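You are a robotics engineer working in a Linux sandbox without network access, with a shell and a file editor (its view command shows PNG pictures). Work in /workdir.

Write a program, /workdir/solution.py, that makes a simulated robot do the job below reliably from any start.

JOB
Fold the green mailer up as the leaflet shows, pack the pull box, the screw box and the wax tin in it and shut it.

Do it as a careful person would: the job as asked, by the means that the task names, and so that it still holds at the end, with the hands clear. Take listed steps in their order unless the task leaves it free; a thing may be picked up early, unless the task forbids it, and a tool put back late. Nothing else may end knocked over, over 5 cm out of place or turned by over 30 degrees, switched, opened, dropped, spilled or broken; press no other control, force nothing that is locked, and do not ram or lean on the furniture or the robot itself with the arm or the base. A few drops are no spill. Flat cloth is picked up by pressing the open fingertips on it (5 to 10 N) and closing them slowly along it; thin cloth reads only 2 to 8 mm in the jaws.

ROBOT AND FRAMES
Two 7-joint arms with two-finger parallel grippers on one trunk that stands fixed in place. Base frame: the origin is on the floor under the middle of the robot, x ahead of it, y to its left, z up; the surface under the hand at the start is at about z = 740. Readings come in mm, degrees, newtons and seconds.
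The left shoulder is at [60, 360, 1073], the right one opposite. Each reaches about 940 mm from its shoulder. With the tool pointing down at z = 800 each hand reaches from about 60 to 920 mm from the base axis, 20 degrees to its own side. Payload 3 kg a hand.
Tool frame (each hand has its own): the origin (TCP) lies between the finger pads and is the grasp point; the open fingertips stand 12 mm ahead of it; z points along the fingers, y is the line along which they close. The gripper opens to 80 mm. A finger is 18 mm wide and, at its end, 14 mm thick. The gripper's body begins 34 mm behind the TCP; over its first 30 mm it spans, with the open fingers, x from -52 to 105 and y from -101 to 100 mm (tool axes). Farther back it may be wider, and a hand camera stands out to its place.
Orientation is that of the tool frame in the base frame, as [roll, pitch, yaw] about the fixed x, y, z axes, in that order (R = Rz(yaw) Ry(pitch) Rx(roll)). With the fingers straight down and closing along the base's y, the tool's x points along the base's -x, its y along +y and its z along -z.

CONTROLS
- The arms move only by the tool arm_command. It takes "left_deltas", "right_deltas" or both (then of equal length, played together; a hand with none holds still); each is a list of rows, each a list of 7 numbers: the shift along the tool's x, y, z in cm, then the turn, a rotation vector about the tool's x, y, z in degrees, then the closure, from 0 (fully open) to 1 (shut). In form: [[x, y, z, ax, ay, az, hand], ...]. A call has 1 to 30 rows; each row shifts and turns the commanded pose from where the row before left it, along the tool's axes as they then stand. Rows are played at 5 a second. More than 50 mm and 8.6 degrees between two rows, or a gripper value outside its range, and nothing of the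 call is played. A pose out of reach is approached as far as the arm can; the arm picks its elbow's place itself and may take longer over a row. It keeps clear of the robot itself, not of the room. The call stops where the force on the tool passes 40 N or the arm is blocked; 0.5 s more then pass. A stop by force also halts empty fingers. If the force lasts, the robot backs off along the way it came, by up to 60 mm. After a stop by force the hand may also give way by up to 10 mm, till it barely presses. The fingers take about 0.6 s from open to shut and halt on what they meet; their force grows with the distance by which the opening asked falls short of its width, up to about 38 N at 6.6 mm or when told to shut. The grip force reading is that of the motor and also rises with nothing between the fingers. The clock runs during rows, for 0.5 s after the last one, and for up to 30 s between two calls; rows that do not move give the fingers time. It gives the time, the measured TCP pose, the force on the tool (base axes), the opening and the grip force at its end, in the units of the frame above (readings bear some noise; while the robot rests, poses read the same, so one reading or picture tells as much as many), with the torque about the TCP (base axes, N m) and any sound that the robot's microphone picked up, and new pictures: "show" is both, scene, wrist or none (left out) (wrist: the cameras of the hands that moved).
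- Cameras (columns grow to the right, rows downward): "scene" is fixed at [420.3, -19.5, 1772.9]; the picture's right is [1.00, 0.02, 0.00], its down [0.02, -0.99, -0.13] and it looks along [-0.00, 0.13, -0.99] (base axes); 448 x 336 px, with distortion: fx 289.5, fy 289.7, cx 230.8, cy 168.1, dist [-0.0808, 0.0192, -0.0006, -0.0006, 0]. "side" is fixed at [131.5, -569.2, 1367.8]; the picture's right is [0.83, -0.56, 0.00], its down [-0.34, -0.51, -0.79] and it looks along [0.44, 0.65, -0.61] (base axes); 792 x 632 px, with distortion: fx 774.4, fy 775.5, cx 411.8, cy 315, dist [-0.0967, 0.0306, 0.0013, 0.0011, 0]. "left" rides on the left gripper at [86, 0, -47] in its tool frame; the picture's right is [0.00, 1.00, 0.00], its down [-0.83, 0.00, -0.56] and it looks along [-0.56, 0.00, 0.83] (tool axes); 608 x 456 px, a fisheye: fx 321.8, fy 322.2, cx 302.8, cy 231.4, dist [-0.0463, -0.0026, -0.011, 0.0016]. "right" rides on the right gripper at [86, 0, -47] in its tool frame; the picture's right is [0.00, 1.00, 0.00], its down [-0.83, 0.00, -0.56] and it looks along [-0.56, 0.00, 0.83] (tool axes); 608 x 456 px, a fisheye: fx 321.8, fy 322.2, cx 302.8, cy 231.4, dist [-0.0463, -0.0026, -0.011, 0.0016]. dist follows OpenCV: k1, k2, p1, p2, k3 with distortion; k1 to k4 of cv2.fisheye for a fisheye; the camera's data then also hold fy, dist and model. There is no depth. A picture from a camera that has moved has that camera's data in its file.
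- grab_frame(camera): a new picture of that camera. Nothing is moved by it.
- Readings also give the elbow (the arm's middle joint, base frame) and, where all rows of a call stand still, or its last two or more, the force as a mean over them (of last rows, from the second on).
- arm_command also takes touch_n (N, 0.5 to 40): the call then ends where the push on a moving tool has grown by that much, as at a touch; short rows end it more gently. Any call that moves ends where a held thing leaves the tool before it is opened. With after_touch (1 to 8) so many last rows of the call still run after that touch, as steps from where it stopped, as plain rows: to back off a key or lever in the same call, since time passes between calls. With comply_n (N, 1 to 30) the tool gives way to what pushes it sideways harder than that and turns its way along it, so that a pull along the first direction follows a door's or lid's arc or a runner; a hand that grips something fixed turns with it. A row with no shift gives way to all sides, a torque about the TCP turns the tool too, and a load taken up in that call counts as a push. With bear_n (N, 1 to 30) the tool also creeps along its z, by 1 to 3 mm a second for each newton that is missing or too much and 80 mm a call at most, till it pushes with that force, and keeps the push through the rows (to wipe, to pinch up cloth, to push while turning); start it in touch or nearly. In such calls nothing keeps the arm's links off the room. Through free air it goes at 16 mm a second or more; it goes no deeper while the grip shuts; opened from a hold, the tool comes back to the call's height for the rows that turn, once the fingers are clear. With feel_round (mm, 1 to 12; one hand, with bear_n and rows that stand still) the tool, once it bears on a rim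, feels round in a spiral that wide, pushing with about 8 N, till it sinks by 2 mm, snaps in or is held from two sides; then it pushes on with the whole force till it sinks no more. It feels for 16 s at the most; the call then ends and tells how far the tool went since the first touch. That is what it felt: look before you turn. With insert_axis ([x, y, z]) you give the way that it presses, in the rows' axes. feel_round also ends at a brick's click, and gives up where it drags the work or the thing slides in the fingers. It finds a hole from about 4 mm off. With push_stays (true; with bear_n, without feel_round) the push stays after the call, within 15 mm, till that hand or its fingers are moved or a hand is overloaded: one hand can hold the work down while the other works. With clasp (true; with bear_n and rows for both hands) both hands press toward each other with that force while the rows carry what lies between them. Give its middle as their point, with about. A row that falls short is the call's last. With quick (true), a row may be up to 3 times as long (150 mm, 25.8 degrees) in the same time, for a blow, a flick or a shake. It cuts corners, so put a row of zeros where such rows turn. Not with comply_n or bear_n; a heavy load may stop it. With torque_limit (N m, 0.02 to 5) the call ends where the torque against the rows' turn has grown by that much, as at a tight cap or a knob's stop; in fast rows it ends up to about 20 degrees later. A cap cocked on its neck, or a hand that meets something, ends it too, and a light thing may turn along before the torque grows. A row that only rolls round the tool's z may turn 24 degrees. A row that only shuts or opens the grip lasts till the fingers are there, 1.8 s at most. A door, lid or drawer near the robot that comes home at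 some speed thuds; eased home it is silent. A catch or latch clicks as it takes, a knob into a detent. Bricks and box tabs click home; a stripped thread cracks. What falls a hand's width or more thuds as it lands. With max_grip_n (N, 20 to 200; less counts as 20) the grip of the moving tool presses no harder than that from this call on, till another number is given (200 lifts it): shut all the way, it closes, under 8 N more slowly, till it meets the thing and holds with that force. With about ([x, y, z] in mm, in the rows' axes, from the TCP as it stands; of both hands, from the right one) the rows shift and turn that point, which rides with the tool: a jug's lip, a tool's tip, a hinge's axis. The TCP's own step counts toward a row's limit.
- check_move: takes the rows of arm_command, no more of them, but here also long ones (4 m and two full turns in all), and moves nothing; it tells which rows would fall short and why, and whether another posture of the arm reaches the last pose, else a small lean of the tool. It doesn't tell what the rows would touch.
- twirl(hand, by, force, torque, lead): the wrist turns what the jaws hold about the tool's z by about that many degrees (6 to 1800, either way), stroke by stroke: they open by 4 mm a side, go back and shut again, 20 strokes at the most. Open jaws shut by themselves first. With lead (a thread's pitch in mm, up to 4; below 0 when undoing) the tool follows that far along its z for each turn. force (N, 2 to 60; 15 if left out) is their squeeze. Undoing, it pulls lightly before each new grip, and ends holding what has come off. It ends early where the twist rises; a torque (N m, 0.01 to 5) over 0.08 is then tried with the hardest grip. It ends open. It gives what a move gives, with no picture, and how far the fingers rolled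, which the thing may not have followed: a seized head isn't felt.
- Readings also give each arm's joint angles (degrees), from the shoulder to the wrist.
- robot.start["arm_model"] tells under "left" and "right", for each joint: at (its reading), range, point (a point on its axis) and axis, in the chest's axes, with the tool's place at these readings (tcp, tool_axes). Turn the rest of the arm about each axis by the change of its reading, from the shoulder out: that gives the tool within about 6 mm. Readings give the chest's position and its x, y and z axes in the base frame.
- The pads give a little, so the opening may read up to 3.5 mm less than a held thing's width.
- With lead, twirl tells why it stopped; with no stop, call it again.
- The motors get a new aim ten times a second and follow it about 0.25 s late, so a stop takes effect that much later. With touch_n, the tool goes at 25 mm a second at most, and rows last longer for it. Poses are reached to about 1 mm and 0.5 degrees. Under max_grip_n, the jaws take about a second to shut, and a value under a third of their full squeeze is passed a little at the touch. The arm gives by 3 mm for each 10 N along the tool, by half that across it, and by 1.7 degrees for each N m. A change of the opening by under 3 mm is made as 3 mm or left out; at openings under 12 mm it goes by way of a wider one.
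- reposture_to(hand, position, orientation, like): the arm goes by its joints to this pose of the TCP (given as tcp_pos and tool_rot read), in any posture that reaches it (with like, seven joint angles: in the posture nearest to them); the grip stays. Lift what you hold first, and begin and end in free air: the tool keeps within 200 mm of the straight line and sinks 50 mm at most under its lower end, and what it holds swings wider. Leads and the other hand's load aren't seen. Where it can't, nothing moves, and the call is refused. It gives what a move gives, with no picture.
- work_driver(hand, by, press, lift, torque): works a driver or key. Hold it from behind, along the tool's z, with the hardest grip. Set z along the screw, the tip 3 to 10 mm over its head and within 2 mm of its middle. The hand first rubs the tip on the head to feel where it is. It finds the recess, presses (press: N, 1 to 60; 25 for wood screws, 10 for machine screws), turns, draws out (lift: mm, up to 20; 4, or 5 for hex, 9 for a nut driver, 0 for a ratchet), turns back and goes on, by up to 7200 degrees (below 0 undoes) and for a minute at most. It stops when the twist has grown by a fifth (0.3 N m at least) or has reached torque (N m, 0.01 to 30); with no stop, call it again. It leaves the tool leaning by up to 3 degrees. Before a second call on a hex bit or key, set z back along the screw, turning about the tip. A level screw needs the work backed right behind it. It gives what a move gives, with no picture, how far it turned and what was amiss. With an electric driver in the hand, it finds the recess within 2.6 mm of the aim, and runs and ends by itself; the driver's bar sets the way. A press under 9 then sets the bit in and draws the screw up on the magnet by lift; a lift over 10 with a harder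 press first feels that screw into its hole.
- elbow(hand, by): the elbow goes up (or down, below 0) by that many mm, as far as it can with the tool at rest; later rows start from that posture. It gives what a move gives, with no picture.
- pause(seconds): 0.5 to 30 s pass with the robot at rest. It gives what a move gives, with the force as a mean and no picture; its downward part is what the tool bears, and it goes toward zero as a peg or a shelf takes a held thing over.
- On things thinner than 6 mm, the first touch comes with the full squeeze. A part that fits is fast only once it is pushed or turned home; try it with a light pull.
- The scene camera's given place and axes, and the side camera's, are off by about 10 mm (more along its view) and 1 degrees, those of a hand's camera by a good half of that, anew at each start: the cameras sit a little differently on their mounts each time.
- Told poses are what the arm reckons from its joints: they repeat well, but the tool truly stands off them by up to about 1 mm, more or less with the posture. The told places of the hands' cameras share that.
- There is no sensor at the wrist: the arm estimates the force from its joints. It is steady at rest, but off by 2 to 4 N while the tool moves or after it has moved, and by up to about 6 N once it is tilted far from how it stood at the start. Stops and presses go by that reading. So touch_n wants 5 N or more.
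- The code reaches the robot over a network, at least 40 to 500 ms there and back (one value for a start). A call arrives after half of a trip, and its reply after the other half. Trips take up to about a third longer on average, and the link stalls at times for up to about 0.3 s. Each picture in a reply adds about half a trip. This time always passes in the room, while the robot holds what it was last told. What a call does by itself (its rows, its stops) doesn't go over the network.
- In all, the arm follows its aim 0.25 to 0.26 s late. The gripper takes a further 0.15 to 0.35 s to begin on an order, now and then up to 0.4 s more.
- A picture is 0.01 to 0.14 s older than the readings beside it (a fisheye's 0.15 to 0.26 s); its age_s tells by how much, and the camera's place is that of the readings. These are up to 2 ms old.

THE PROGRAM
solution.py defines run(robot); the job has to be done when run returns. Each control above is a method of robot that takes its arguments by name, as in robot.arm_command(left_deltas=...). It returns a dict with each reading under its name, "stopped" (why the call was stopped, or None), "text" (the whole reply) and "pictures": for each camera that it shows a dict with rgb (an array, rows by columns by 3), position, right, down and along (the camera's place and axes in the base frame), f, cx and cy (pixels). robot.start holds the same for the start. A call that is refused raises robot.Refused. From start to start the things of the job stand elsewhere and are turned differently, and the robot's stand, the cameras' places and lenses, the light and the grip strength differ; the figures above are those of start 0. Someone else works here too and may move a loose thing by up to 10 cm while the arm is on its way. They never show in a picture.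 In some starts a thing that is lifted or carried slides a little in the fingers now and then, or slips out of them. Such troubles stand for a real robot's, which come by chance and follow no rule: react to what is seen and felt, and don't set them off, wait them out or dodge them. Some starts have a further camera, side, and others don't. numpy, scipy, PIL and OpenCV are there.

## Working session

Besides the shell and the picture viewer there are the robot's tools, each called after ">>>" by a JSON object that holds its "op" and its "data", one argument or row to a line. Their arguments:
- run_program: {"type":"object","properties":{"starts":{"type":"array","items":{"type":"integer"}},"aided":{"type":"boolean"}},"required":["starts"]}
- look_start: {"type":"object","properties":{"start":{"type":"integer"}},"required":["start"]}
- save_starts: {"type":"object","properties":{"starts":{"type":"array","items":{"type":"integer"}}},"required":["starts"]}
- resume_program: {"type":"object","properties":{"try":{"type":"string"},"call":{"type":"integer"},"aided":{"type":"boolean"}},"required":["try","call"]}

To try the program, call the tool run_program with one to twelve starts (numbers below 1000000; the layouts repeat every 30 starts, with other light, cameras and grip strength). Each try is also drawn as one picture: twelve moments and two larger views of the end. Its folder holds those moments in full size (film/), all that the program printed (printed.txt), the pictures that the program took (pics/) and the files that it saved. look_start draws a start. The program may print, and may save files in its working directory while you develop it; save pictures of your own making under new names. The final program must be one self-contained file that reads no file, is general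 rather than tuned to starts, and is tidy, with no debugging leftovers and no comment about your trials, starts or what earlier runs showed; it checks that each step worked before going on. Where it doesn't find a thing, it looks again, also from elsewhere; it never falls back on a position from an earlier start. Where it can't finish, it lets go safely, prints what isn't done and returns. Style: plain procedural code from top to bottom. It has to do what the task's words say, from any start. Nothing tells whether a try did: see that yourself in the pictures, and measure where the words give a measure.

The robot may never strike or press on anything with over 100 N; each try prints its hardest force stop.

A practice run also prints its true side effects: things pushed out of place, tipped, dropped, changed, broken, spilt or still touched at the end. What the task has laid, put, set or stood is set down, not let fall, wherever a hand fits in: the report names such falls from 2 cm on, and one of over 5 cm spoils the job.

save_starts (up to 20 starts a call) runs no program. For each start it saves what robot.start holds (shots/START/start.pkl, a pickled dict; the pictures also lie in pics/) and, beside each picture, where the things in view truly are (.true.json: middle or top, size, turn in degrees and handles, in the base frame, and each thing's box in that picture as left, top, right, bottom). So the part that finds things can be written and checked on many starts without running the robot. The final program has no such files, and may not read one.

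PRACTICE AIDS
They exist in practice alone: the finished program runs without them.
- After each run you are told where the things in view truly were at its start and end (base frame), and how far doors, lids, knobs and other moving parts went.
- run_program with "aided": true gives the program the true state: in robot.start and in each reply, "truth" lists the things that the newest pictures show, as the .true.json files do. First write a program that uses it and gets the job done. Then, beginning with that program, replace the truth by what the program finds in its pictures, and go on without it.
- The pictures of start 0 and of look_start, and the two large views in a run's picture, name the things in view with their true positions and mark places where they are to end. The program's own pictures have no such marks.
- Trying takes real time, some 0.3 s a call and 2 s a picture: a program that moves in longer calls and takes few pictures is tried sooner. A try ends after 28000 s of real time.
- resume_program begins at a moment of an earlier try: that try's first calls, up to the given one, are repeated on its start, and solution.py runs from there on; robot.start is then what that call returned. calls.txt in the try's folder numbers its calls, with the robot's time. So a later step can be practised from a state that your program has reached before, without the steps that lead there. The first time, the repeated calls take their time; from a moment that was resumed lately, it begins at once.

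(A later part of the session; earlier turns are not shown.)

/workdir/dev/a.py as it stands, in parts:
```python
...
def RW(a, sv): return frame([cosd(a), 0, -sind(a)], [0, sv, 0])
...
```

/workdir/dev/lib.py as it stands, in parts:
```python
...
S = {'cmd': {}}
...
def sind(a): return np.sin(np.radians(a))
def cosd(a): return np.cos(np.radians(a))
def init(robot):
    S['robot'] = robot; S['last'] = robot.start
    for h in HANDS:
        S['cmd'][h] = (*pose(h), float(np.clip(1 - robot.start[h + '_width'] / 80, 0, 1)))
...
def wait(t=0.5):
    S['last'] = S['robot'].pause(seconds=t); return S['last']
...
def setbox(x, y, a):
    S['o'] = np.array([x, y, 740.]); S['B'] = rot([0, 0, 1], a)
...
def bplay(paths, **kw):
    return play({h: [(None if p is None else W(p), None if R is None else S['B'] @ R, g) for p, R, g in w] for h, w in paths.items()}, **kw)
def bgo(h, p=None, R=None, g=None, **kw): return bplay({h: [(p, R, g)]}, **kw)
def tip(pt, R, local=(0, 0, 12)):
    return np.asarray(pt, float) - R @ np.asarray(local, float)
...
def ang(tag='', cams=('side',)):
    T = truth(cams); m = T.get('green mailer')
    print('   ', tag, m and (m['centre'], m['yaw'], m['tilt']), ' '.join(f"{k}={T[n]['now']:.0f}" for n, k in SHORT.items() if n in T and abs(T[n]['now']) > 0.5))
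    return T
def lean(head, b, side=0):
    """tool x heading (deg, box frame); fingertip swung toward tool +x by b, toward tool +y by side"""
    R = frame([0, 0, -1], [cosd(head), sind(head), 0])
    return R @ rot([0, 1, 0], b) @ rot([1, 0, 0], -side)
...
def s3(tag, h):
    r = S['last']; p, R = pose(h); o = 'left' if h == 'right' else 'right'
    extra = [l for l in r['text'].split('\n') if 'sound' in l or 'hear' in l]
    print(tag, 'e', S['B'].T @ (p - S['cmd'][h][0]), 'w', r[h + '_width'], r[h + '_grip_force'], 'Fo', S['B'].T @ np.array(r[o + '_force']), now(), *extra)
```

```bash
cd /workdir; ls; ls dev runs; cat dev/lib.py; cat dev/a.py; cat dev/b.py; cat /tmp/run.py
```

```text
dev
pics
runs
shots
solution.py
start0
view
dev:
a.py
b.py
cam.py
crop.py
geo.py
lib.py
lib0.py
mock.py

runs:
003_start2
004_start2
005_start2
006_start2
007_start2
008_start2
009_start2
010_start2
011_start2
012_start2
013_start2
014_start2
015_start2
016_start2
017_start2
018_start2
019_start2
020_start2
021_start2
022_start2
023_start2
024_start2
import numpy as np, cv2, json, pickle
from scipy.spatial.transform import Rotation as Rot
np.set_printoptions(precision=1, suppress=True, linewidth=200)
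S = {'cmd': {}}
HANDS = ('left', 'right')
def rpy2R(r): return Rot.from_euler('xyz', r, degrees=True).as_matrix()
def unit(v):
    v = np.asarray(v, float); return v / np.linalg.norm(v)
def frame(z, x):
    z = unit(z); x = np.asarray(x, float); x = unit(x - z * (x @ z))
    return np.column_stack([x, np.cross(z, x), z])
def rot(axis, deg): return Rot.from_rotvec(unit(axis) * np.radians(deg)).as_matrix()
def sind(a): return np.sin(np.radians(a))
def cosd(a): return np.cos(np.radians(a))
def init(robot):
    S['robot'] = robot; S['last'] = robot.start
    for h in HANDS:
        S['cmd'][h] = (*pose(h), float(np.clip(1 - robot.start[h + '_width'] / 80, 0, 1)))
def pose(h):
    r = S['last']; return np.array(r[h + '_tcp_pos'], float), rpy2R(r[h + '_tool_rot'])
def sync(h): S['cmd'][h] = (*pose(h), S['cmd'][h][2])
def play(paths, step=30, astep=7, **kw):
    """paths: {hand: [(p,R,g),...]} base frame, equal lengths"""
    rows = {h: [] for h in paths}
    cur = {h: S['cmd'][h] for h in paths}
    for k in range(len(next(iter(paths.values())))):
        n = 1; seg = {}
        for h in paths:
            p0, R0, g0 = cur[h]; p, R, g = paths[h][k]
            p = p0 if p is None else np.asarray(p, float); R = R0 if R is None else R; g = g0 if g is None else g
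            rv = Rot.from_matrix(R0.T @ R).as_rotvec()
            n = int(max(n, np.ceil(np.linalg.norm(p - p0) / step), np.ceil(np.degrees(np.linalg.norm(rv)) / astep)))
            seg[h] = (p - p0, rv, R0, g); cur[h] = (p, R, g)
        for h, (d, rv, Rc, g) in seg.items():
            for i in range(n):
                rows[h].append([float(v) for v in (*(Rc.T @ d / n / 10), *np.degrees(rv / n), g)])
                Rc = Rc @ Rot.from_rotvec(rv / n).as_matrix()
    N = len(next(iter(rows.values())))
    for i in range(0, N, 30):
        r = S['last'] = S['robot'].arm_command(**{h + '_deltas': rows[h][i:i + 30] for h in rows}, **kw)
        odd = [l for l in r['text'].split('\n') if not l.startswith(('left_', 'right_', 'time_s', 'chest', 'truth', 'left joints', 'right joints')) and l.strip()]
        if odd and S.get('odd', 1): print('  TEXT', ' '.join(odd)[:300])
        if r['stopped']: break
    for h in paths: S['cmd'][h] = cur[h]
    if r['stopped'] or 'bear_n' in kw or 'comply_n' in kw:
        if r['stopped']: print('  stopped:', r['stopped'])
        for h in (HANDS if r['stopped'] else paths): sync(h)
    return r
def go(h, p=None, R=None, g=None, **kw): return play({h: [(p, R, g)]}, **kw)
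def wait(t=0.5):
    S['last'] = S['robot'].pause(seconds=t); return S['last']
# box frame
def truth(cams=('side',)):
    T = {}
    for c in cams:
        r = S['robot'].grab_frame(camera=c)
        for t in r.get('truth') or []: T[t['name'].replace('green mailer ', '')] = t
    return T
def setbox(x, y, a):
    S['o'] = np.array([x, y, 740.]); S['B'] = rot([0, 0, 1], a)
def W(p): return S['o'] + S['B'] @ np.asarray(p, float)
def bplay(paths, **kw):
    return play({h: [(None if p is None else W(p), None if R is None else S['B'] @ R, g) for p, R, g in w] for h, w in paths.items()}, **kw)
def bgo(h, p=None, R=None, g=None, **kw): return bplay({h: [(p, R, g)]}, **kw)
def tip(pt, R, local=(0, 0, 12)):
    return np.asarray(pt, float) - R @ np.asarray(local, float)
def st(tag, hands=HANDS):
    r = S['last']; s = f"{tag} t={r['time_s']}"
    for h in hands:
        p, R = pose(h)
        s += f" | {h[0]} {S['B'].T @ (p - S['o'])} e{S['B'].T @ (p - S['cmd'][h][0])} F{S['B'].T @ np.array(r[h + '_force'])}"
    extra = [l for l in r['text'].split('\n') if 'sound' in l or 'hear' in l]
    print(s, *extra)
SHORT = {'front wall': 'FW', 'back wall': 'BW', 'lid': 'LID', 'tuck flap': 'TF'}
for s_ in ('left', 'right'):
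    for n_, k_ in (('front ear', 'fe'), ('back ear', 'be'), ('outer wall', 'ow'), ('wall top', 'wt'), ('inner wall', 'iw'), ('lid wing', 'wg')):
        SHORT[f'{s_} {n_}'] = s_[0].upper() + k_
def ang(tag='', cams=('side',)):
    T = truth(cams); m = T.get('green mailer')
    print('   ', tag, m and (m['centre'], m['yaw'], m['tilt']), ' '.join(f"{k}={T[n]['now']:.0f}" for n, k in SHORT.items() if n in T and abs(T[n]['now']) > 0.5))
    return T
def lean(head, b, side=0):
    """tool x heading (deg, box frame); fingertip swung toward tool +x by b, toward tool +y by side"""
    R = frame([0, 0, -1], [cosd(head), sind(head), 0])
    return R @ rot([0, 1, 0], b) @ rot([1, 0, 0], -side)
def now():
    T = {t['name'].replace('green mailer ', ''): t for t in S['last'].get('truth') or []}; m = T.get('green mailer')
    return f"{m and (m['centre'], m['yaw'], m['tilt'])} " + ' '.join(f"{k}={T[n]['now']:.1f}" for n, k in SHORT.items() if n in T and abs(T[n]['now']) > 0.2)
def s1(tag, h):
    r = S['last']; p, R = pose(h)
    extra = [l for l in r['text'].split('\n') if 'sound' in l or 'hear' in l]
    print(tag, S['B'].T @ (p - S['o']), 'F', S['B'].T @ np.array(r[h + '_force']), now(), *extra)
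def s2(tag, h):
    r = S['last']; p, R = pose(h)
    extra = [l for l in r['text'].split('\n') if 'sound' in l or 'hear' in l]
    print(tag, 'e', S['B'].T @ (p - S['cmd'][h][0]), 'F', S['B'].T @ np.array(r[h + '_force']), 'w', r[h + '_width'], r[h + '_grip_force'], now(), *extra)
UP = np.array([0, 0, 1.])
def angle_of(k):
    for t in S['last'].get('truth') or []:
        if SHORT.get(t['name'].replace('green mailer ', '')) == k: return t['now']
def rebox(cams=('side',)):
    T = truth(cams); m = T['green mailer']; c = m['centre']
    a = m['yaw'] + 90
    for n, sg in (('left outer wall', 1), ('right outer wall', -1)):
        pass
    setbox(c[0], c[1], a); print('   box', c, a, ' '.join(f"{k}={T[n]['now']:.0f}" for n, k in SHORT.items() if n in T and abs(T[n]['now']) > 0.5))
    return T

def s3(tag, h):
    r = S['last']; p, R = pose(h); o = 'left' if h == 'right' else 'right'
    extra = [l for l in r['text'].split('\n') if 'sound' in l or 'hear' in l]
    print(tag, 'e', S['B'].T @ (p - S['cmd'][h][0]), 'w', r[h + '_width'], r[h + '_grip_force'], 'Fo', S['B'].T @ np.array(r[o + '_force']), now(), *extra)
T = (-9, 0, 12)
def RW(a, sv): return frame([cosd(a), 0, -sind(a)], [0, sv, 0])
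def stage_a(H, L, sv):
    RH = lean(180, 42); V = 62 * sv; VH = 45 * sv
    s = np.sign(RW(90, sv)[:, 1] @ [-1, 0, 0]); w0 = 76; A = (0, s * w0 / 2, 12); RR = RW(87.5, sv)
    bplay({H: [(tip([78, VH, 120], RH, T), RH, 0.1), (tip([78, VH, 10], RH, T), RH, None)],
           L: [(tip([-124, V, 150], RR, A), RR, 1 - w0 / 80), (tip([-124, V, 10], RR, A), RR, None)]})
    bgo(H, tip([78, VH, -2], RH, T), step=1.5)
    I = 6.3
    def at(a, i, dz=0):
        r = 171 - i
        return tip([56.5 - r * cosd(a), V, .6 + r * sind(a) + 6 * min(a / 12, 1) * cosd(a) + dz], RR, A) + [6 * min(a / 12, 1) * sind(a), 0, 0], RR, None
    bplay({L: [at(0, -6, .7), at(0, I, .7)]}, step=2); s3('push', L)
    bplay({L: [at(0, I, -3)]}, step=1.5)
    bplay({L: [at(b, I - b / 60) for b in range(1, 44, 3)]}, step=4); s3('lift', L)
    wait(5)
    bplay({L: [at(b, I - b / 60) for b in range(40, 27, -3)] + [at(20, 3), at(14, 2), at(14, -25)]}, step=6); s3('off', L)
    a = angle_of('BW') or 0
    if a < 8: return False
    w1 = 40; A1 = (0, s * w1 / 2, 0)
    def fork(a, r=171, ra=45): return tip([56.5 - r * cosd(a), V, 1.5 + r * sind(a)], RW(ra, sv), A1), RW(ra, sv), 1 - w1 / 80
    bplay({L: [fork(a - 3, 200), fork(a - 3, 168)] + [fork(b, 168, max(45, b)) for b in range(20, 51, 5)]}, step=15); s3('fork', L)
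    def grip(a, r=159, g=None): return np.array([56.5 - r * cosd(a), V, 1.5 + r * sind(a)]), RW(a, sv), g
    bplay({L: [grip(55), grip(55, g=1.)]}, step=10); wait(); s3('grip', L)
    bplay({H: [(tip([78, VH, 15], RH, T), RH, None)]}, step=3)
    bplay({H: [(tip([150, VH, 90], RH, T), RH, None), (tip([200, -150 * sv, 150], RH, T), RH, None)]})
    setbox(420, 0, 0)
    bplay({L: [grip(55)]}, step=15); s3('moved', L)
    RS = lean(180 - 90 * sv, 42)
    bplay({H: [(tip([180, -45 * sv, 100], RS, T), RS, .17), (tip([180, -45 * sv, 10], RS, T), RS, None)]}); bgo(H, tip([180, -45 * sv, -1.5], RS, T), step=1.5); s1('hold', H)
    bplay({L: [grip(b, 158.5) for b in range(60, 106, 5)]}, step=15); s3('105', L)
    bplay({H: [(tip([180, -45 * sv, 15], RS, T), RS, None)]}, step=3)
    bplay({H: [(tip([200, -300 * sv, 150], RS, T), RS, None)]}); s3('free', L)
    for a0, a1 in ((110, 125), (130, 135), (140, 145)):
        bplay({L: [grip(b, 158.5) for b in range(a0, a1 + 1, 5)]}, step=15); s3(f'{a1}', L); print(S['B'].T @ np.array(S['last'][L + '_force']))
    wait(25); s3('dwell', L)
    bplay({L: [grip(b, 159.5) for b in range(140, 84, -5)]}, step=15); s3('85', L)
    def fold(b, a, dz=0):
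        hinge = np.array([56.5 - 113 * cosd(b), V, 1.5 + 113 * sind(b) + dz])
        return hinge + 46 * np.array([-cosd(a), 0, sind(a)]), RW(a, sv), None
    bplay({L: [grip(b, 159.5) for b in range(80, 54, -5)]}, step=15); s3('55', L)
    bplay({L: [fold(b, 55) for b in range(50, -1, -5)]}, step=15); s3('flat', L)
    bplay({L: [fold(0, 90, -1)]}, step=5, astep=3); s3('F90', L); ang()
    return True
def touch(P, n, R, c=(0, 0, 12), half=(9, 14)):
    """TCP place at which the fingertip face centred on c just touches the plane through P with normal n."""
    n = np.asarray(n, float); m = R.T @ n
    return np.asarray(P, float) + n * (1.5 + half[0] * abs(m[0]) + half[1] * abs(m[1])) - R @ np.asarray(c, float)
def fold(**k): S.setdefault('fold', {}).update(k)
def ears(K, s):
    k = 'L' if s > 0 else 'R'
    RS = lean(180 + 90 * s, 55)
    def be(e, r, w, R, **kw): return touch([56.5 - r * sind(e), s * (90 + r * cosd(e)), w], [cosd(e), s * sind(e), 0], R, **kw), R, None
    S['skip'] = (k + 'be', k + 'fe', 'FW')
    bplay({K: [(tip([100, s * 230, 120], RS), RS, 1.), (tip([100, s * 180, 40], RS), RS, 1.), (tip([100, s * 136, 38], RS), RS, 1.), (tip([60, s * 136, 38], RS), RS, 1.)]}, step=25); s3('behind', K)
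    bplay({K: [be(e, 44, 38, RS) for e in range(20, 101, 10)]}, step=10); s3('be100', K); fold(**{k + 'be': 50})
    bplay({K: [be(e, 44, 38, RS) for e in (80, 60, 45)] + [(tip([30, s * 160, 45], RS), RS, None)]}, step=15); s3('released', K)
    w = 40; c = (0, -s * (w / 2 + 7), 12); RB = lean(180, -15, -22 * s)
    bplay({K: [(tip([-10, s * 170, 90], lean(180, 0, -22 * s), c), lean(180, 0, -22 * s), 1 - w / 80), (tip([25, s * 150, 32], RB, c), RB, None)]})
    bplay({K: [be(e, 44, 30, RB, c=c, half=(9, 7)) for e in range(50, 151, 10)]}, step=10); s3('be150', K); wait(20); fold(**{k + 'be': 85})
    bplay({K: [be(e, 44, 30, RB, c=c, half=(9, 7)) for e in range(135, 59, -15)]}, step=15); s3('released', K)
    RF = lean(180, 0, -22 * s)
    def fe(e, r=42, w=42): return touch([-56.5 + r * sind(e), s * (90 + r * cosd(e)), w], [-cosd(e), s * sind(e), 0], RF, c, (9, 7)), RF, None
    bplay({K: [(tip([0, s * 165, 42], RF, c), RF, None), (tip([-75, s * 165, 42], RF, c), RF, None), fe(-10)]})
    bplay({K: [fe(e) for e in range(0, 146, 12)]}, step=10); s3('fe144', K); wait(20); fold(**{k + 'fe': 85})
    bplay({K: [fe(e) for e in range(135, 59, -15)] + [(tip([-20, s * 160, 80], RF, c), RF, None)]}, step=15); s3('released', K)
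def run(robot):
    init(robot); setbox(429, 2, 0); fold(FW=90, BW=90)
    V = -64; S['cmd']['right'] = (*S['cmd']['right'][:2], 1.)
    bgo('right', [-56.5 - 2, V, 1.5 + 54 - 1], RW(95, -1), step=3, astep=3); s3('hold', 'right')
    ears('left', 1)
    if 'Mock' not in str(robot): ang()
```

```bash
cd /workdir; cat dev/geo.py dev/mock.py /tmp/dry.py; cat dev/cam.py dev/lib0.py; ls runs/024_start2 runs/024_start2/film; cat runs/024_start2/calls.txt
```

```text
"""Offline clearance checker and kinematic mock robot."""
import numpy as np, pickle
from scipy.spatial.transform import Rotation as Rot
def rotm(axis, deg): return Rot.from_rotvec(np.asarray(axis, float) * np.radians(deg)).as_matrix()
# name: (parent, hinge point, outward direction, box u0,u1,v0,v1)
PAN = {'base': (None, None, None, (-56.5, 56.5, -93.5, 93.5)),
       'FW': ('base', (-56.5, 0), (-1, 0), (-114.5, -56.5, -90.5, 90.5)),
       'BW': ('base', (56.5, 0), (1, 0), (56.5, 115.5, -90.5, 90.5)),
       'LID': ('BW', (115.5, 0), (1, 0), (115.5, 225, -82, 82)),
       'TF': ('LID', (225, 0), (1, 0), (225, 278, -78, 78))}
for k, s in (('L', 1), ('R', -1)):
    def vv(a, b): return tuple(sorted((s * a, s * b)))
    PAN[k + 'fe'] = ('FW', (0, s * 90), (0, s), (-112, -59, *vv(90, 142)))
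    PAN[k + 'be'] = ('BW', (0, s * 90), (0, s), (59, 112, *vv(90, 142)))
    PAN[k + 'wg'] = ('LID', (0, s * 82), (0, s), (130, 215, *vv(82, 132)))
    PAN[k + 'ow'] = ('base', (0, s * 93.5), (0, s), (-58, 58, *vv(93.5, 153)))
    PAN[k + 'wt'] = (k + 'ow', (0, s * 153), (0, s), (-55, 55, *vv(153, 160)))
    PAN[k + 'iw'] = (k + 'wt', (0, s * 160), (0, s), (-53, 53, *vv(160, 216)))
def panels(fold):
    T = {'base': (np.eye(3), np.zeros(3))}
    for n, (par, h, o, b) in PAN.items():
        if par:
            R = rotm(np.cross([*o, 0], [0, 0, 1]), fold.get(n, 0)); h = np.array([*h, 1.5])
            Rp, tp = T[par]; T[n] = (Rp @ R, Rp @ (h - R @ h) + tp)
    return {n: (R, t, np.array([PAN[n][3][0], PAN[n][3][2], 0.]), np.array([PAN[n][3][1], PAN[n][3][3], 3.])) for n, (R, t) in T.items()}
def handboxes(w):
    B = {'body': ((-21, -101, -100), (21, 101, -35)), 'block': ((-52, -17, -80), (-21, 17, -44)),
         'stalk': ((21, -6, -100), (55, 6, -78)), 'stalk2': ((55, -6, -90), (85, 6, -66)), 'cam': ((76, -14, -84), (113, 14, -48)),
         'flange': ((-33, -33, -115), (33, 33, -90)), 'wrist': ((-46, -46, -260), (46, 46, -115))}
    for n, s in (('+', 1), ('-', -1)):
        for m, (a, b, z0, z1) in (('tip', (0, 14, -6, 12)), ('mid', (2, 20, -14, -6)), ('root', (2, 26, -35, -14))):
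            y = sorted((s * (w / 2 + a), s * (w / 2 + b))); B[m + n] = ((-9.5, y[0], z0), (9.5, y[1], z1))
    return {n: (np.array(a, float), np.array(b, float)) for n, (a, b) in B.items()}
def surf(lo, hi, d=7):
    ax = [np.linspace(a, b, max(2, int(np.ceil((b - a) / d)) + 1)) for a, b in zip(lo, hi)]
    P = np.stack(np.meshgrid(*ax, indexing='ij'), -1).reshape(-1, 3)
    on = (np.isclose(P, lo) | np.isclose(P, hi)).sum(1)
    return P[on >= 2] if np.prod(hi - lo) > 2e5 and 0 else P[on >= 1]
def sdf(P, lo, hi):
    q = np.abs(P - (lo + hi) / 2) - (hi - lo) / 2
_c = {}
def pts(lo, hi):
    k = (*np.round(hi - lo, 1),)
    if k not in _c: _c[k] = surf(np.zeros(3), hi - lo, 5 if max(hi - lo) < 60 else 8)
    return _c[k] + lo
def dist(A, B, far=30):
    Ra, ta, la, ha = A; Rb, tb, lb, hb = B
    ca = Ra @ (la + ha) / 2 + ta
    if sdf((Rb.T @ (ca - tb))[None], lb, hb)[0] - np.linalg.norm(ha - la) / 2 > far: return far
    R = Rb.T @ Ra; t = Rb.T @ (ta - tb)
    return min(sdf(pts(la, ha) @ R.T + t, lb, hb).min(), sdf((pts(lb, hb) - t) @ R, la, ha).min())
def hand(p, R, w): return {n: (R, np.asarray(p, float), a, b) for n, (a, b) in handboxes(w).items()}
def clear(hands, fold=None, lim=8, skip=()):
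    """hands: {name: (p,R,w)} in the box frame"""
    H = {h: hand(*v) for h, v in hands.items()}; out = {}
    P = panels(fold) if fold is not None else {}
    for h, parts in H.items():
        for n, A in parts.items():
            z = (pts(A[2], A[3]) @ A[0].T + A[1])[:, 2].min()
            if not n.startswith('tip') and z < lim: out[f'{h[0]}.{n}/table'] = z
            if n.startswith('tip') and z < -.5: out[f'{h[0]}.{n}/table'] = z
            for m, B in P.items():
                if m in skip and n[:3] in ('tip', 'mid', 'roo'): continue
                d = dist(A, B)
                if d < (lim if n[:3] not in ('tip', 'mid', 'roo') else 3): out[f'{h[0]}.{n}/{m}'] = d
    if len(H) == 2:
        a, b = H.values()
        for n, A in a.items():
            for m, B in b.items():
                d = dist(A, B)
                if d < lim + 4: out[f'{n}><{m}'] = d
    return out
def show(tag, out): print(tag, ' '.join(f'{k}={v:.0f}' for k, v in sorted(out.items(), key=lambda kv: kv[1])[:10]))
import numpy as np
from scipy.spatial.transform import Rotation as Rot
import geo
class Mock:
    class Refused(Exception): pass
    def __init__(s, S, poses, lim=6):
        s.S = S; s.P = {h: [np.array(p, float), R, g] for h, (p, R, g) in poses.items()}; s.t = 0; s.lim = lim; s.start = s.reply()
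    def reply(s):
        r = {'time_s': round(s.t, 1), 'stopped': None, 'text': '', 'truth': []}
        for h, (p, R, g) in s.P.items():
            r.update({h + '_tcp_pos': p.copy(), h + '_tool_rot': Rot.from_matrix(R).as_euler('xyz', degrees=True), h + '_force': [0, 0, 0], h + '_torque': [0, 0, 0], h + '_width': 80 * (1 - g), h + '_grip_force': 5})
        return r
    def pause(s, seconds): s.t += seconds; return s.reply()
    def grab_frame(s, camera): return s.reply()
    def arm_command(s, **kw):
        rows = {h: kw[h + '_deltas'] for h in s.P if h + '_deltas' in kw}; worst = {}
        for i in range(len(next(iter(rows.values())))):
            for h in rows:
                d = rows[h][i]; p, R, g = s.P[h]
                s.P[h] = [p + R @ np.array(d[:3]) * 10, R @ Rot.from_rotvec(np.radians(d[3:6])).as_matrix(), d[6]]
            s.t += .2
            B, o = s.S['B'], s.S['o']
            out = geo.clear({h: (B.T @ (p - o), B.T @ R, max(80 * (1 - g), 0)) for h, (p, R, g) in s.P.items()}, s.S.get('fold'), s.lim, s.S.get('skip', ()))
            for k, v in out.items():
                if v < worst.get(k, (99, 0))[0]: worst[k] = (v, i)
        if worst: print('      !', ' '.join(f'{k}={v:.0f}@{i}' for k, (v, i) in sorted(worst.items(), key=lambda kv: kv[1])[:7]))
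        return s.reply()
import sys; sys.path[:0]=['/workdir','/workdir/dev']
from solution import *; from mock import Mock
setbox(429,2,0)
run(Mock(S,{'left':(W([200,300,170]),lean(270,42),.17),'right':(W([-56.5,-64,54]),RW(90,-1),1.)}))
import numpy as np, cv2, pickle
def project(c, P):
    P = np.asarray(P, float); d = P - c['position']
    x, y, z = d @ c['right'], d @ c['down'], d @ c['along']
    k = c['dist']
    if c['model'] == 'fisheye':
        r = np.hypot(x, y) + 1e-9; t = np.arctan2(r, z)
        s = t * (1 + k[0]*t**2 + k[1]*t**4 + k[2]*t**6 + k[3]*t**8) / r
        a, b = x*s, y*s
    else:
        x, y = x/z, y/z; r2 = x*x+y*y; s = 1 + k[0]*r2 + k[1]*r2**2 + k[4]*r2**3
        a = x*s + 2*k[2]*x*y + k[3]*(r2+2*x*x); b = y*s + k[2]*(r2+2*y*y) + 2*k[3]*x*y
    return np.stack([c['f']*a + c['cx'], c['fy']*b + c['cy']], -1)
def rect(c, o, u, v, ur, vr, s):
    a = np.arange(ur[0], ur[1], 1/s); b = np.arange(vr[0], vr[1], 1/s)
    P = np.asarray(o,float) + a[None,:,None]*np.asarray(u,float) + b[:,None,None]*np.asarray(v,float)
    m = project(c, P).astype(np.float32)
    return cv2.remap(np.ascontiguousarray(c['rgb'][:,:,::-1]), m[...,0], m[...,1], cv2.INTER_CUBIC)
import numpy as np, cv2, json, pickle
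from scipy.spatial.transform import Rotation as Rot

S = {}
def rpy2R(r): return Rot.from_euler('xyz', r, degrees=True).as_matrix()
def unit(v):
    v = np.asarray(v, float); return v / np.linalg.norm(v)
def frame(z, x):
    z = unit(z); x = np.asarray(x, float); x = unit(x - z * (x @ z))
    return np.column_stack([x, np.cross(z, x), z])
def init(robot):
    S['robot'] = robot; S['last'] = robot.start
    S['grip'] = {h: 1 - robot.start[h + '_width'] / 80 for h in ('left', 'right')}
    S['grip'] = {h: float(np.clip(g, 0, 1)) for h, g in S['grip'].items()}
def pose(h):
    r = S['last']; return np.array(r[h + '_tcp_pos'], float), rpy2R(r[h + '_tool_rot'])
def go(h, p, R=None, g=None, step=40, astep=8, **kw):
    p0, R0 = pose(h)
    if R is None: R = R0
    if g is not None: S['grip'][h] = g
    rv = Rot.from_matrix(R0.T @ R).as_rotvec()
    p = np.asarray(p, float)
    n = int(max(1, np.ceil(np.linalg.norm(p - p0) / step), np.ceil(np.degrees(np.linalg.norm(rv)) / astep)))
    rows = []; Rc = R0
    for i in range(n):
        rows.append([*(Rc.T @ (p - p0) / n / 10), *np.degrees(rv / n), S['grip'][h]])
        Rc = Rc @ Rot.from_rotvec(rv / n).as_matrix()
    rows = [[float(v) for v in r] for r in rows]
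    for i in range(0, n, 30):
        r = S['robot'].arm_command(**{h + '_deltas': rows[i:i + 30]}, **kw)
        S['last'] = r
        if r['stopped']: print('stopped', r['stopped']); break
    return r
def snap(cam, name):
    r = S['robot'].grab_frame(camera=cam)
    p = r['pictures'][cam]
    pickle.dump((p, r.get('truth')), open(name + '.pkl', 'wb'))
    return p
def camlook(h, campos, target, down):
    campos = np.array(campos, float)
    a = unit(np.array(target, float) - campos)
    d = np.array(down, float); d = unit(d - a * (d @ a))
    r = np.cross(d, a)
    C = np.column_stack([r, d, a])
    Ct = np.column_stack([[0, 1, 0], [-.829, 0, -.559], [-.559, 0, .829]])
    R = Rot.from_matrix(C @ Ct.T).as_matrix()
    return np.array(campos) - R @ np.array([86, 0, -47.]), R
runs/024_start2:
calls.txt
film
film.png
pics
printed.txt
solution.py

runs/024_start2/film:
00_0s.png
01_5s.png
02_19s.png
03_28s.png
04_33s.png
05_39s.png
06_51s.png
07_56s.png
08_62s.png
09_90s.png
10_101s.png
11_101s.png
1 0.2 s grab_frame
2 5.3 s arm_command
3 7.6 s arm_command
4 10.6 s arm_command
5 11.9 s arm_command
6 18.5 s arm_command
7 22.0 s arm_command
8 27.6 s pause
9 32.7 s arm_command
10 36.9 s arm_command
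11 38.6 s arm_command
12 39.7 s pause
13 41.6 s arm_command
14 44.6 s arm_command
15 46.7 s arm_command
16 50.7 s arm_command
17 53.0 s arm_command
18 55.9 s arm_command
19 57.7 s arm_command
20 60.4 s arm_command
21 61.8 s arm_command
22 62.9 s arm_command
23 64.1 s arm_command
24 89.7 s pause
25 93.0 s arm_command
26 94.9 s arm_command
27 97.7 s arm_command
28 100.8 s arm_command
29 100.9 s grab_frame
```

View /workdir/runs/024_start2/film/11_101s.png

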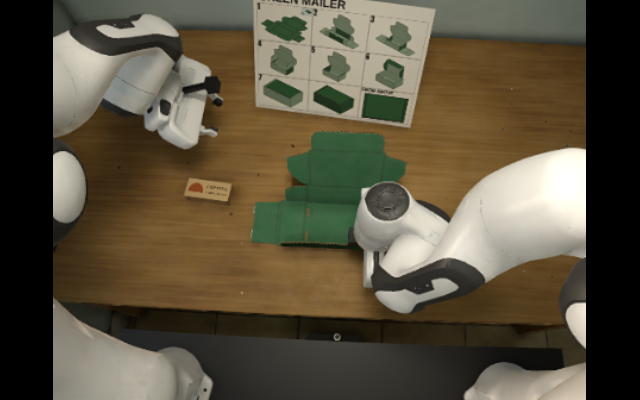

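View /workdir/start0/pics/000_side.png

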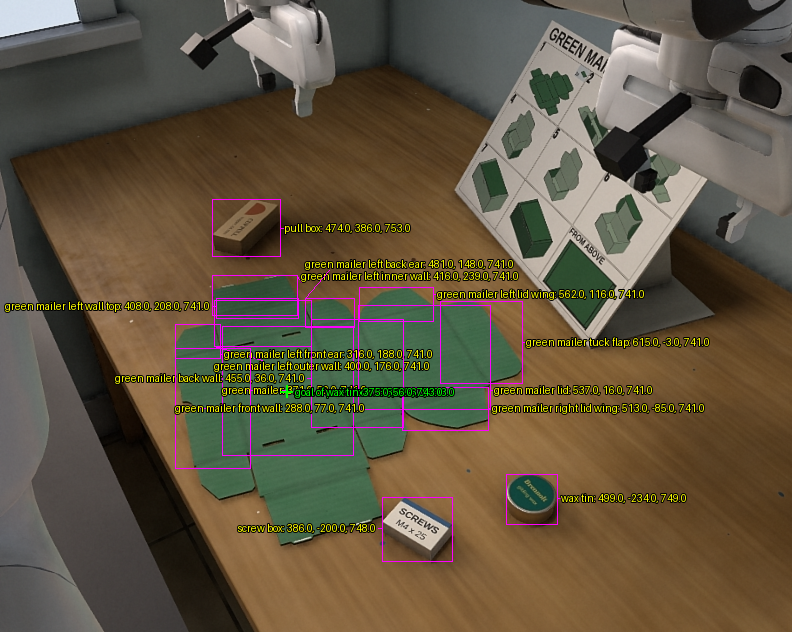

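```bash
cd /workdir; ls view pics shots/2 shots/2/pics; python3 -c "
import json;d=json.load(open('shots/2/pics/000_side.true.json'));print(json.dumps(d)[:6000])"
```

```text
pics:

shots/2:
pics
start.pkl

shots/2/pics:
000_left.json
000_left.png
000_left.true.json
000_right.json
000_right.png
000_right.true.json
000_scene.json
000_scene.png
000_scene.true.json
000_side.json
000_side.png
000_side.true.json

view:
b0.png
b1.png
c.png
h.png
leaf0.png
leaf1.png
scenes0.png
scenes1.png
{"time_s": 0.0, "things": [{"name": "green mailer", "centre": [380.0, 88.0, 741.0], "size": [186.0, 113.0, 3.0], "yaw": -95.0, "tilt": 0, "foot_top_z": [740.0, 743.0], "box": [211, 217, 326, 342]}, {"name": "pull box", "centre": [494.0, 335.0, 753.0], "size": [110.0, 48.0, 27.0], "yaw": -100.0, "tilt": 0, "foot_top_z": [740.0, 767.0], "box": [272, 105, 316, 167]}, {"name": "green mailer inside", "top": [384.0, 88.0, 743.0], "size": [142.0, 86.0], "yaw": -95.0}, {"name": "screw box", "centre": [386.0, -291.0, 748.0], "size": [56.0, 36.0, 17.0], "yaw": -98.0, "tilt": 0, "foot_top_z": [740.0, 757.0], "box": [354, 500, 402, 566]}, {"name": "wax tin", "centre": [480.0, -307.0, 749.0], "size": [49.0, 49.0, 18.0], "yaw": -96.0, "tilt": 0, "foot_top_z": [740.0, 758.0], "box": [446, 487, 495, 538]}, {"name": "green mailer left lid wing", "centre": [560.0, 176.0, 741.0], "handles": [[573.0, 196.0, 741.0]], "moves": "turns", "axis": [1.0, -0.09, 0.0], "pivot": [555.0, 155.0, 741.0], "now": 0.0, "shut_open": [90.0, 0.0], "box": [339, 178, 408, 214]}, {"name": "green mailer left back ear", "centre": [474.0, 195.0, 741.0], "handles": [[472.0, 215.0, 741.0]], "moves": "turns", "axis": [1.0, -0.09, 0.0], "pivot": [474.0, 170.0, 741.0], "now": 0.0, "shut_open": [90.0, 0.0], "box": [289, 189, 334, 218]}, {"name":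 "green mailer left inner wall", "centre": [396.0, 276.0, 741.0], "handles": [[398.0, 297.0, 741.0]], "moves": "turns", "axis": [1.0, -0.09, 0.0], "pivot": [394.0, 247.0, 741.0], "now": 0.0, "shut_open": [90.0, 0.0], "box": [203, 163, 283, 203]}, {"name": "green mailer left wall top", "centre": [394.0, 244.0, 741.0], "moves": "turns", "axis": [1.0, -0.09, 0.0], "pivot": [393.0, 240.0, 741.0], "now": 0.0, "shut_open": [90.0, 0.0], "box": [208, 187, 283, 206]}, {"name": "green mailer left outer wall", "centre": [391.0, 211.0, 741.0], "moves": "turns", "axis": [1.0, -0.09, 0.0], "pivot": [388.0, 181.0, 741.0], "now": -0.0, "shut_open": [90.0, 0.0], "box": [205, 190, 294, 235]}, {"name": "green mailer lid", "centre": [550.0, 73.0, 741.0], "moves": "turns", "axis": [-0.09, -1.0, 0.0], "pivot": [495.0, 78.0, 741.0], "now": -0.0, "shut_open": [90.0, 0.0], "box": [338, 197, 453, 303]}, {"name": "green mailer back wall", "centre": [466.0, 81.0, 741.0], "moves": "turns", "axis": [-0.09, -1.0, 0.0], "pivot": [436.0, 83.0, 741.0], "now": -0.0, "shut_open": [90.0, 0.0], "box": [294, 210, 373, 319]}, {"name": "green mailer tuck flap", "centre": [630.0, 66.0, 741.0], "handles": [[648.0, 65.0, 741.0]], "moves": "turns", "axis": [-0.09, -1.0, 0.0], "pivot": [604.0, 68.0, 741.0], "now": -0.0, "shut_open": [90.0, 0.0], "box": [414, 195, 485, 280]}, {"name": "green mailer left front ear", "centre": [306.0, 210.0, 741.0], "handles": [[311.0, 229.0, 741.0]], "moves": "turns", "axis": [1.0, -0.09, 0.0], "pivot": [301.0, 186.0, 741.0], "now": -0.0, "shut_open": [90.0, 0.0], "box": [169, 212, 210, 246]}, {"name": "green mailer right lid wing", "centre": [541.0, -30.0, 741.0], "handles": [[551.0, -51.0, 741.0]], "moves": "turns", "axis": [-1.0, 0.09, 0.0], "pivot": [541.0, -8.0, 741.0], "now": 0.0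, "shut_open": [90.0, 0.0], "box": [372, 283, 448, 324]}, {"name": "mailer leaflet", "centre": [824.0, 32.0, 873.0], "size": [420.0, 193.0, 265.0], "yaw": -97.0, "tilt": 0, "foot_top_z": [740.0, 1005.0], "box": [473, 62, 723, 345]}]}
```

```bash
cd /workdir; cat > dev/b.py <<'E'
def touch(P, n, R, c=(0, 0, 12), half=(9, 14)):
    """TCP place at which the fingertip face centred on c just touches the plane through P with normal n."""
    n = np.asarray(n, float); m = R.T @ n
    return np.asarray(P, float) + n * (1.5 + half[0] * abs(m[0]) + half[1] * abs(m[1])) - R @ np.asarray(c, float)
def fold(**k): S.setdefault('fold', {}).update(k)
def ears(K, s):
    k = 'L' if s > 0 else 'R'
    S['skip'] = (k + 'be', k + 'fe', 'FW')
    w = 36; c = (0, -s * (w / 2 + 7), 12)
    RF = lean(180, 0, -22 * s)
    def fe(e, r=42, w=42): return touch([-56.5 + r * sind(e), s * (90 + r * cosd(e)), w], [-cosd(e), s * sind(e), 0], RF, c, (9, 7)), RF, None
    bplay({K: [(tip([0, s * 200, 150], RF, c), RF, 1 - w / 80), (tip([-80, s * 135, 90], RF, c), RF, None), fe(-15)]}); s3('fe-15', K)
    bplay({K: [fe(e) for e in range(0, 91, 10)]}, step=10); s3('fe90', K)
    bplay({K: [fe(e) for e in range(100, 146, 9)]}, step=10); s3('fe145', K); wait(20); fold(**{k + 'fe': 85})
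    bplay({K: [fe(e) for e in range(135, 59, -15)] + [(tip([-20, s * 160, 80], RF, c), RF, None)]}, step=15); s3('released', K)
    RS = lean(180 + 90 * s, 65)
    def be(e, r, w, R, **kw): return touch([56.5 - r * sind(e), s * (90 + r * cosd(e)), w], [cosd(e), s * sind(e), 0], R, **kw), R, None
    bplay({K: [(tip([0, s * 200, 120], RF), RF, 1.), (tip([100, s * 200, 60], RS), RS, 1.), (tip([100, s * 180, 36], RS), RS, 1.), (tip([100, s * 133, 36], RS), RS, 1.)]}, step=25); s3('behind', K)
    bplay({K: [(tip([60, s * 133, 36], RS), RS, 1.)]}, step=10); s3('be0', K)
    bplay({K: [be(e, 44, 36, RS) for e in range(20, 51, 10)]}, step=10); s3('be50', K)
    bplay({K: [be(e, 44, 36, RS) for e in range(60, 91, 10)]}, step=10); s3('be90', K); fold(**{k + 'be': 45})
    bplay({K: [be(e, 44, 36, RS) for e in (70, 50)] + [(tip([40, s * 170, 45], RS), RS, None)]}, step=15); s3('released', K)
    RB = lean(180, -22, -15 * s)
    bplay({K: [(tip([0, s * 220, 120], RS), RS, None), (tip([-10, s * 170, 90], RB, c), RB, 1 - w / 80), (tip([35, s * 148, 30], RB, c), RB, None)]}); s3('again', K)
    bplay({K: [be(e, 44, 30, RB, c=c, half=(9, 7)) for e in range(50, 101, 10)]}, step=10); s3('be100', K)
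    bplay({K: [be(e, 44, 30, RB, c=c, half=(9, 7)) for e in range(110, 151, 10)]}, step=10); s3('be150', K); wait(20); fold(**{k + 'be': 85})
    bplay({K: [be(e, 44, 30, RB, c=c, half=(9, 7)) for e in range(135, 59, -15)] + [(tip([10, s * 180, 100], RB, c), RB, None)]}, step=15); s3('released', K)
E
cat > /tmp/run.py <<'E'
def run(robot):
    init(robot); setbox(429, 2, 0); fold(FW=90, BW=80)
    V = -64; S['cmd']['right'] = (*S['cmd']['right'][:2], 1.)
    bgo('right', [-56.5 - 2, V, 1.5 + 54 - 1], RW(95, -1), step=3, astep=3); s3('hold', 'right')
    ears('left', 1)
    if 'Mock' not in str(robot): ang()
E
cat dev/lib.py dev/a.py dev/b.py /tmp/run.py > solution.py; python3 /tmp/dry.py | grep -B0 -A1 '!' | cut -c1-200; tail -5 runs/024_start2/printed.txt
```

```text
      ! r.tip-/FW=-4@1 r.tip+/FW=-1@0 r.mid-/FW=1@0 r.mid+/FW=1@0
hold e [0. 0. 0.] w 0.0 5 Fo [0. 0. 0.] None 
--
      ! l.body/Lbe=-4@4 l.body/Lwg=-2@4
be90 e [-0. -0. -0.] w 0.0 5 Fo [0. 0. 0.] None 
--
      ! l.body/Lfe=1@4 l.body/Lbe=2@4
be150 e [-0. -0.  0.] w 36.0 5 Fo [0. 0. 0.] None 
      ! l.body/Lfe=3@0
released e [-0. -0.  0.] w 36.0 5 Fo [0. 0. 0.] None 
85 e [0.5 0.1 7.5] w 2.7 32.9 Fo [0.3 1.6 0.6] ([465.0, 0.0, 798.0], -90.0, 93) FW=-7.3 BW=92.9 LID=0.4 Lfe=-1.3 Low=-0.8 Row=-0.8 Rwg=0.3
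55 e [-1.2  0.1  0. ] w 2.5 32.8 Fo [-0.8  0.8  0.1] ([451.0, 0.0, 785.0], -90.0, 50) FW=4.6 BW=69.2 Lfe=-1.3 Row=0.3 Rwg=0.3
flat e [-0.9  0.2  2.9] w 3.2 33.5 Fo [-0.6  1.6  0.6] ([428.0, 0.0, 741.0], -90.0, 0) FW=48.9 BW=69.4 LID=0.3 Lfe=-1.3 Row=0.5 Rwg=0.3
F90 e [4.  1.7 7.9] w 3.2 33.2 Fo [0.8 1.4 1.3] ([429.0, 2.0, 741.0], -90.0, 0) FW=83.8 BW=69.5 LID=0.3 Lfe=-1.3 Row=0.5 Rwg=0.3
     ([429.0, 2.0, 741.0], -90.0, 0) FW=84 BW=70 Lfe=-1
```

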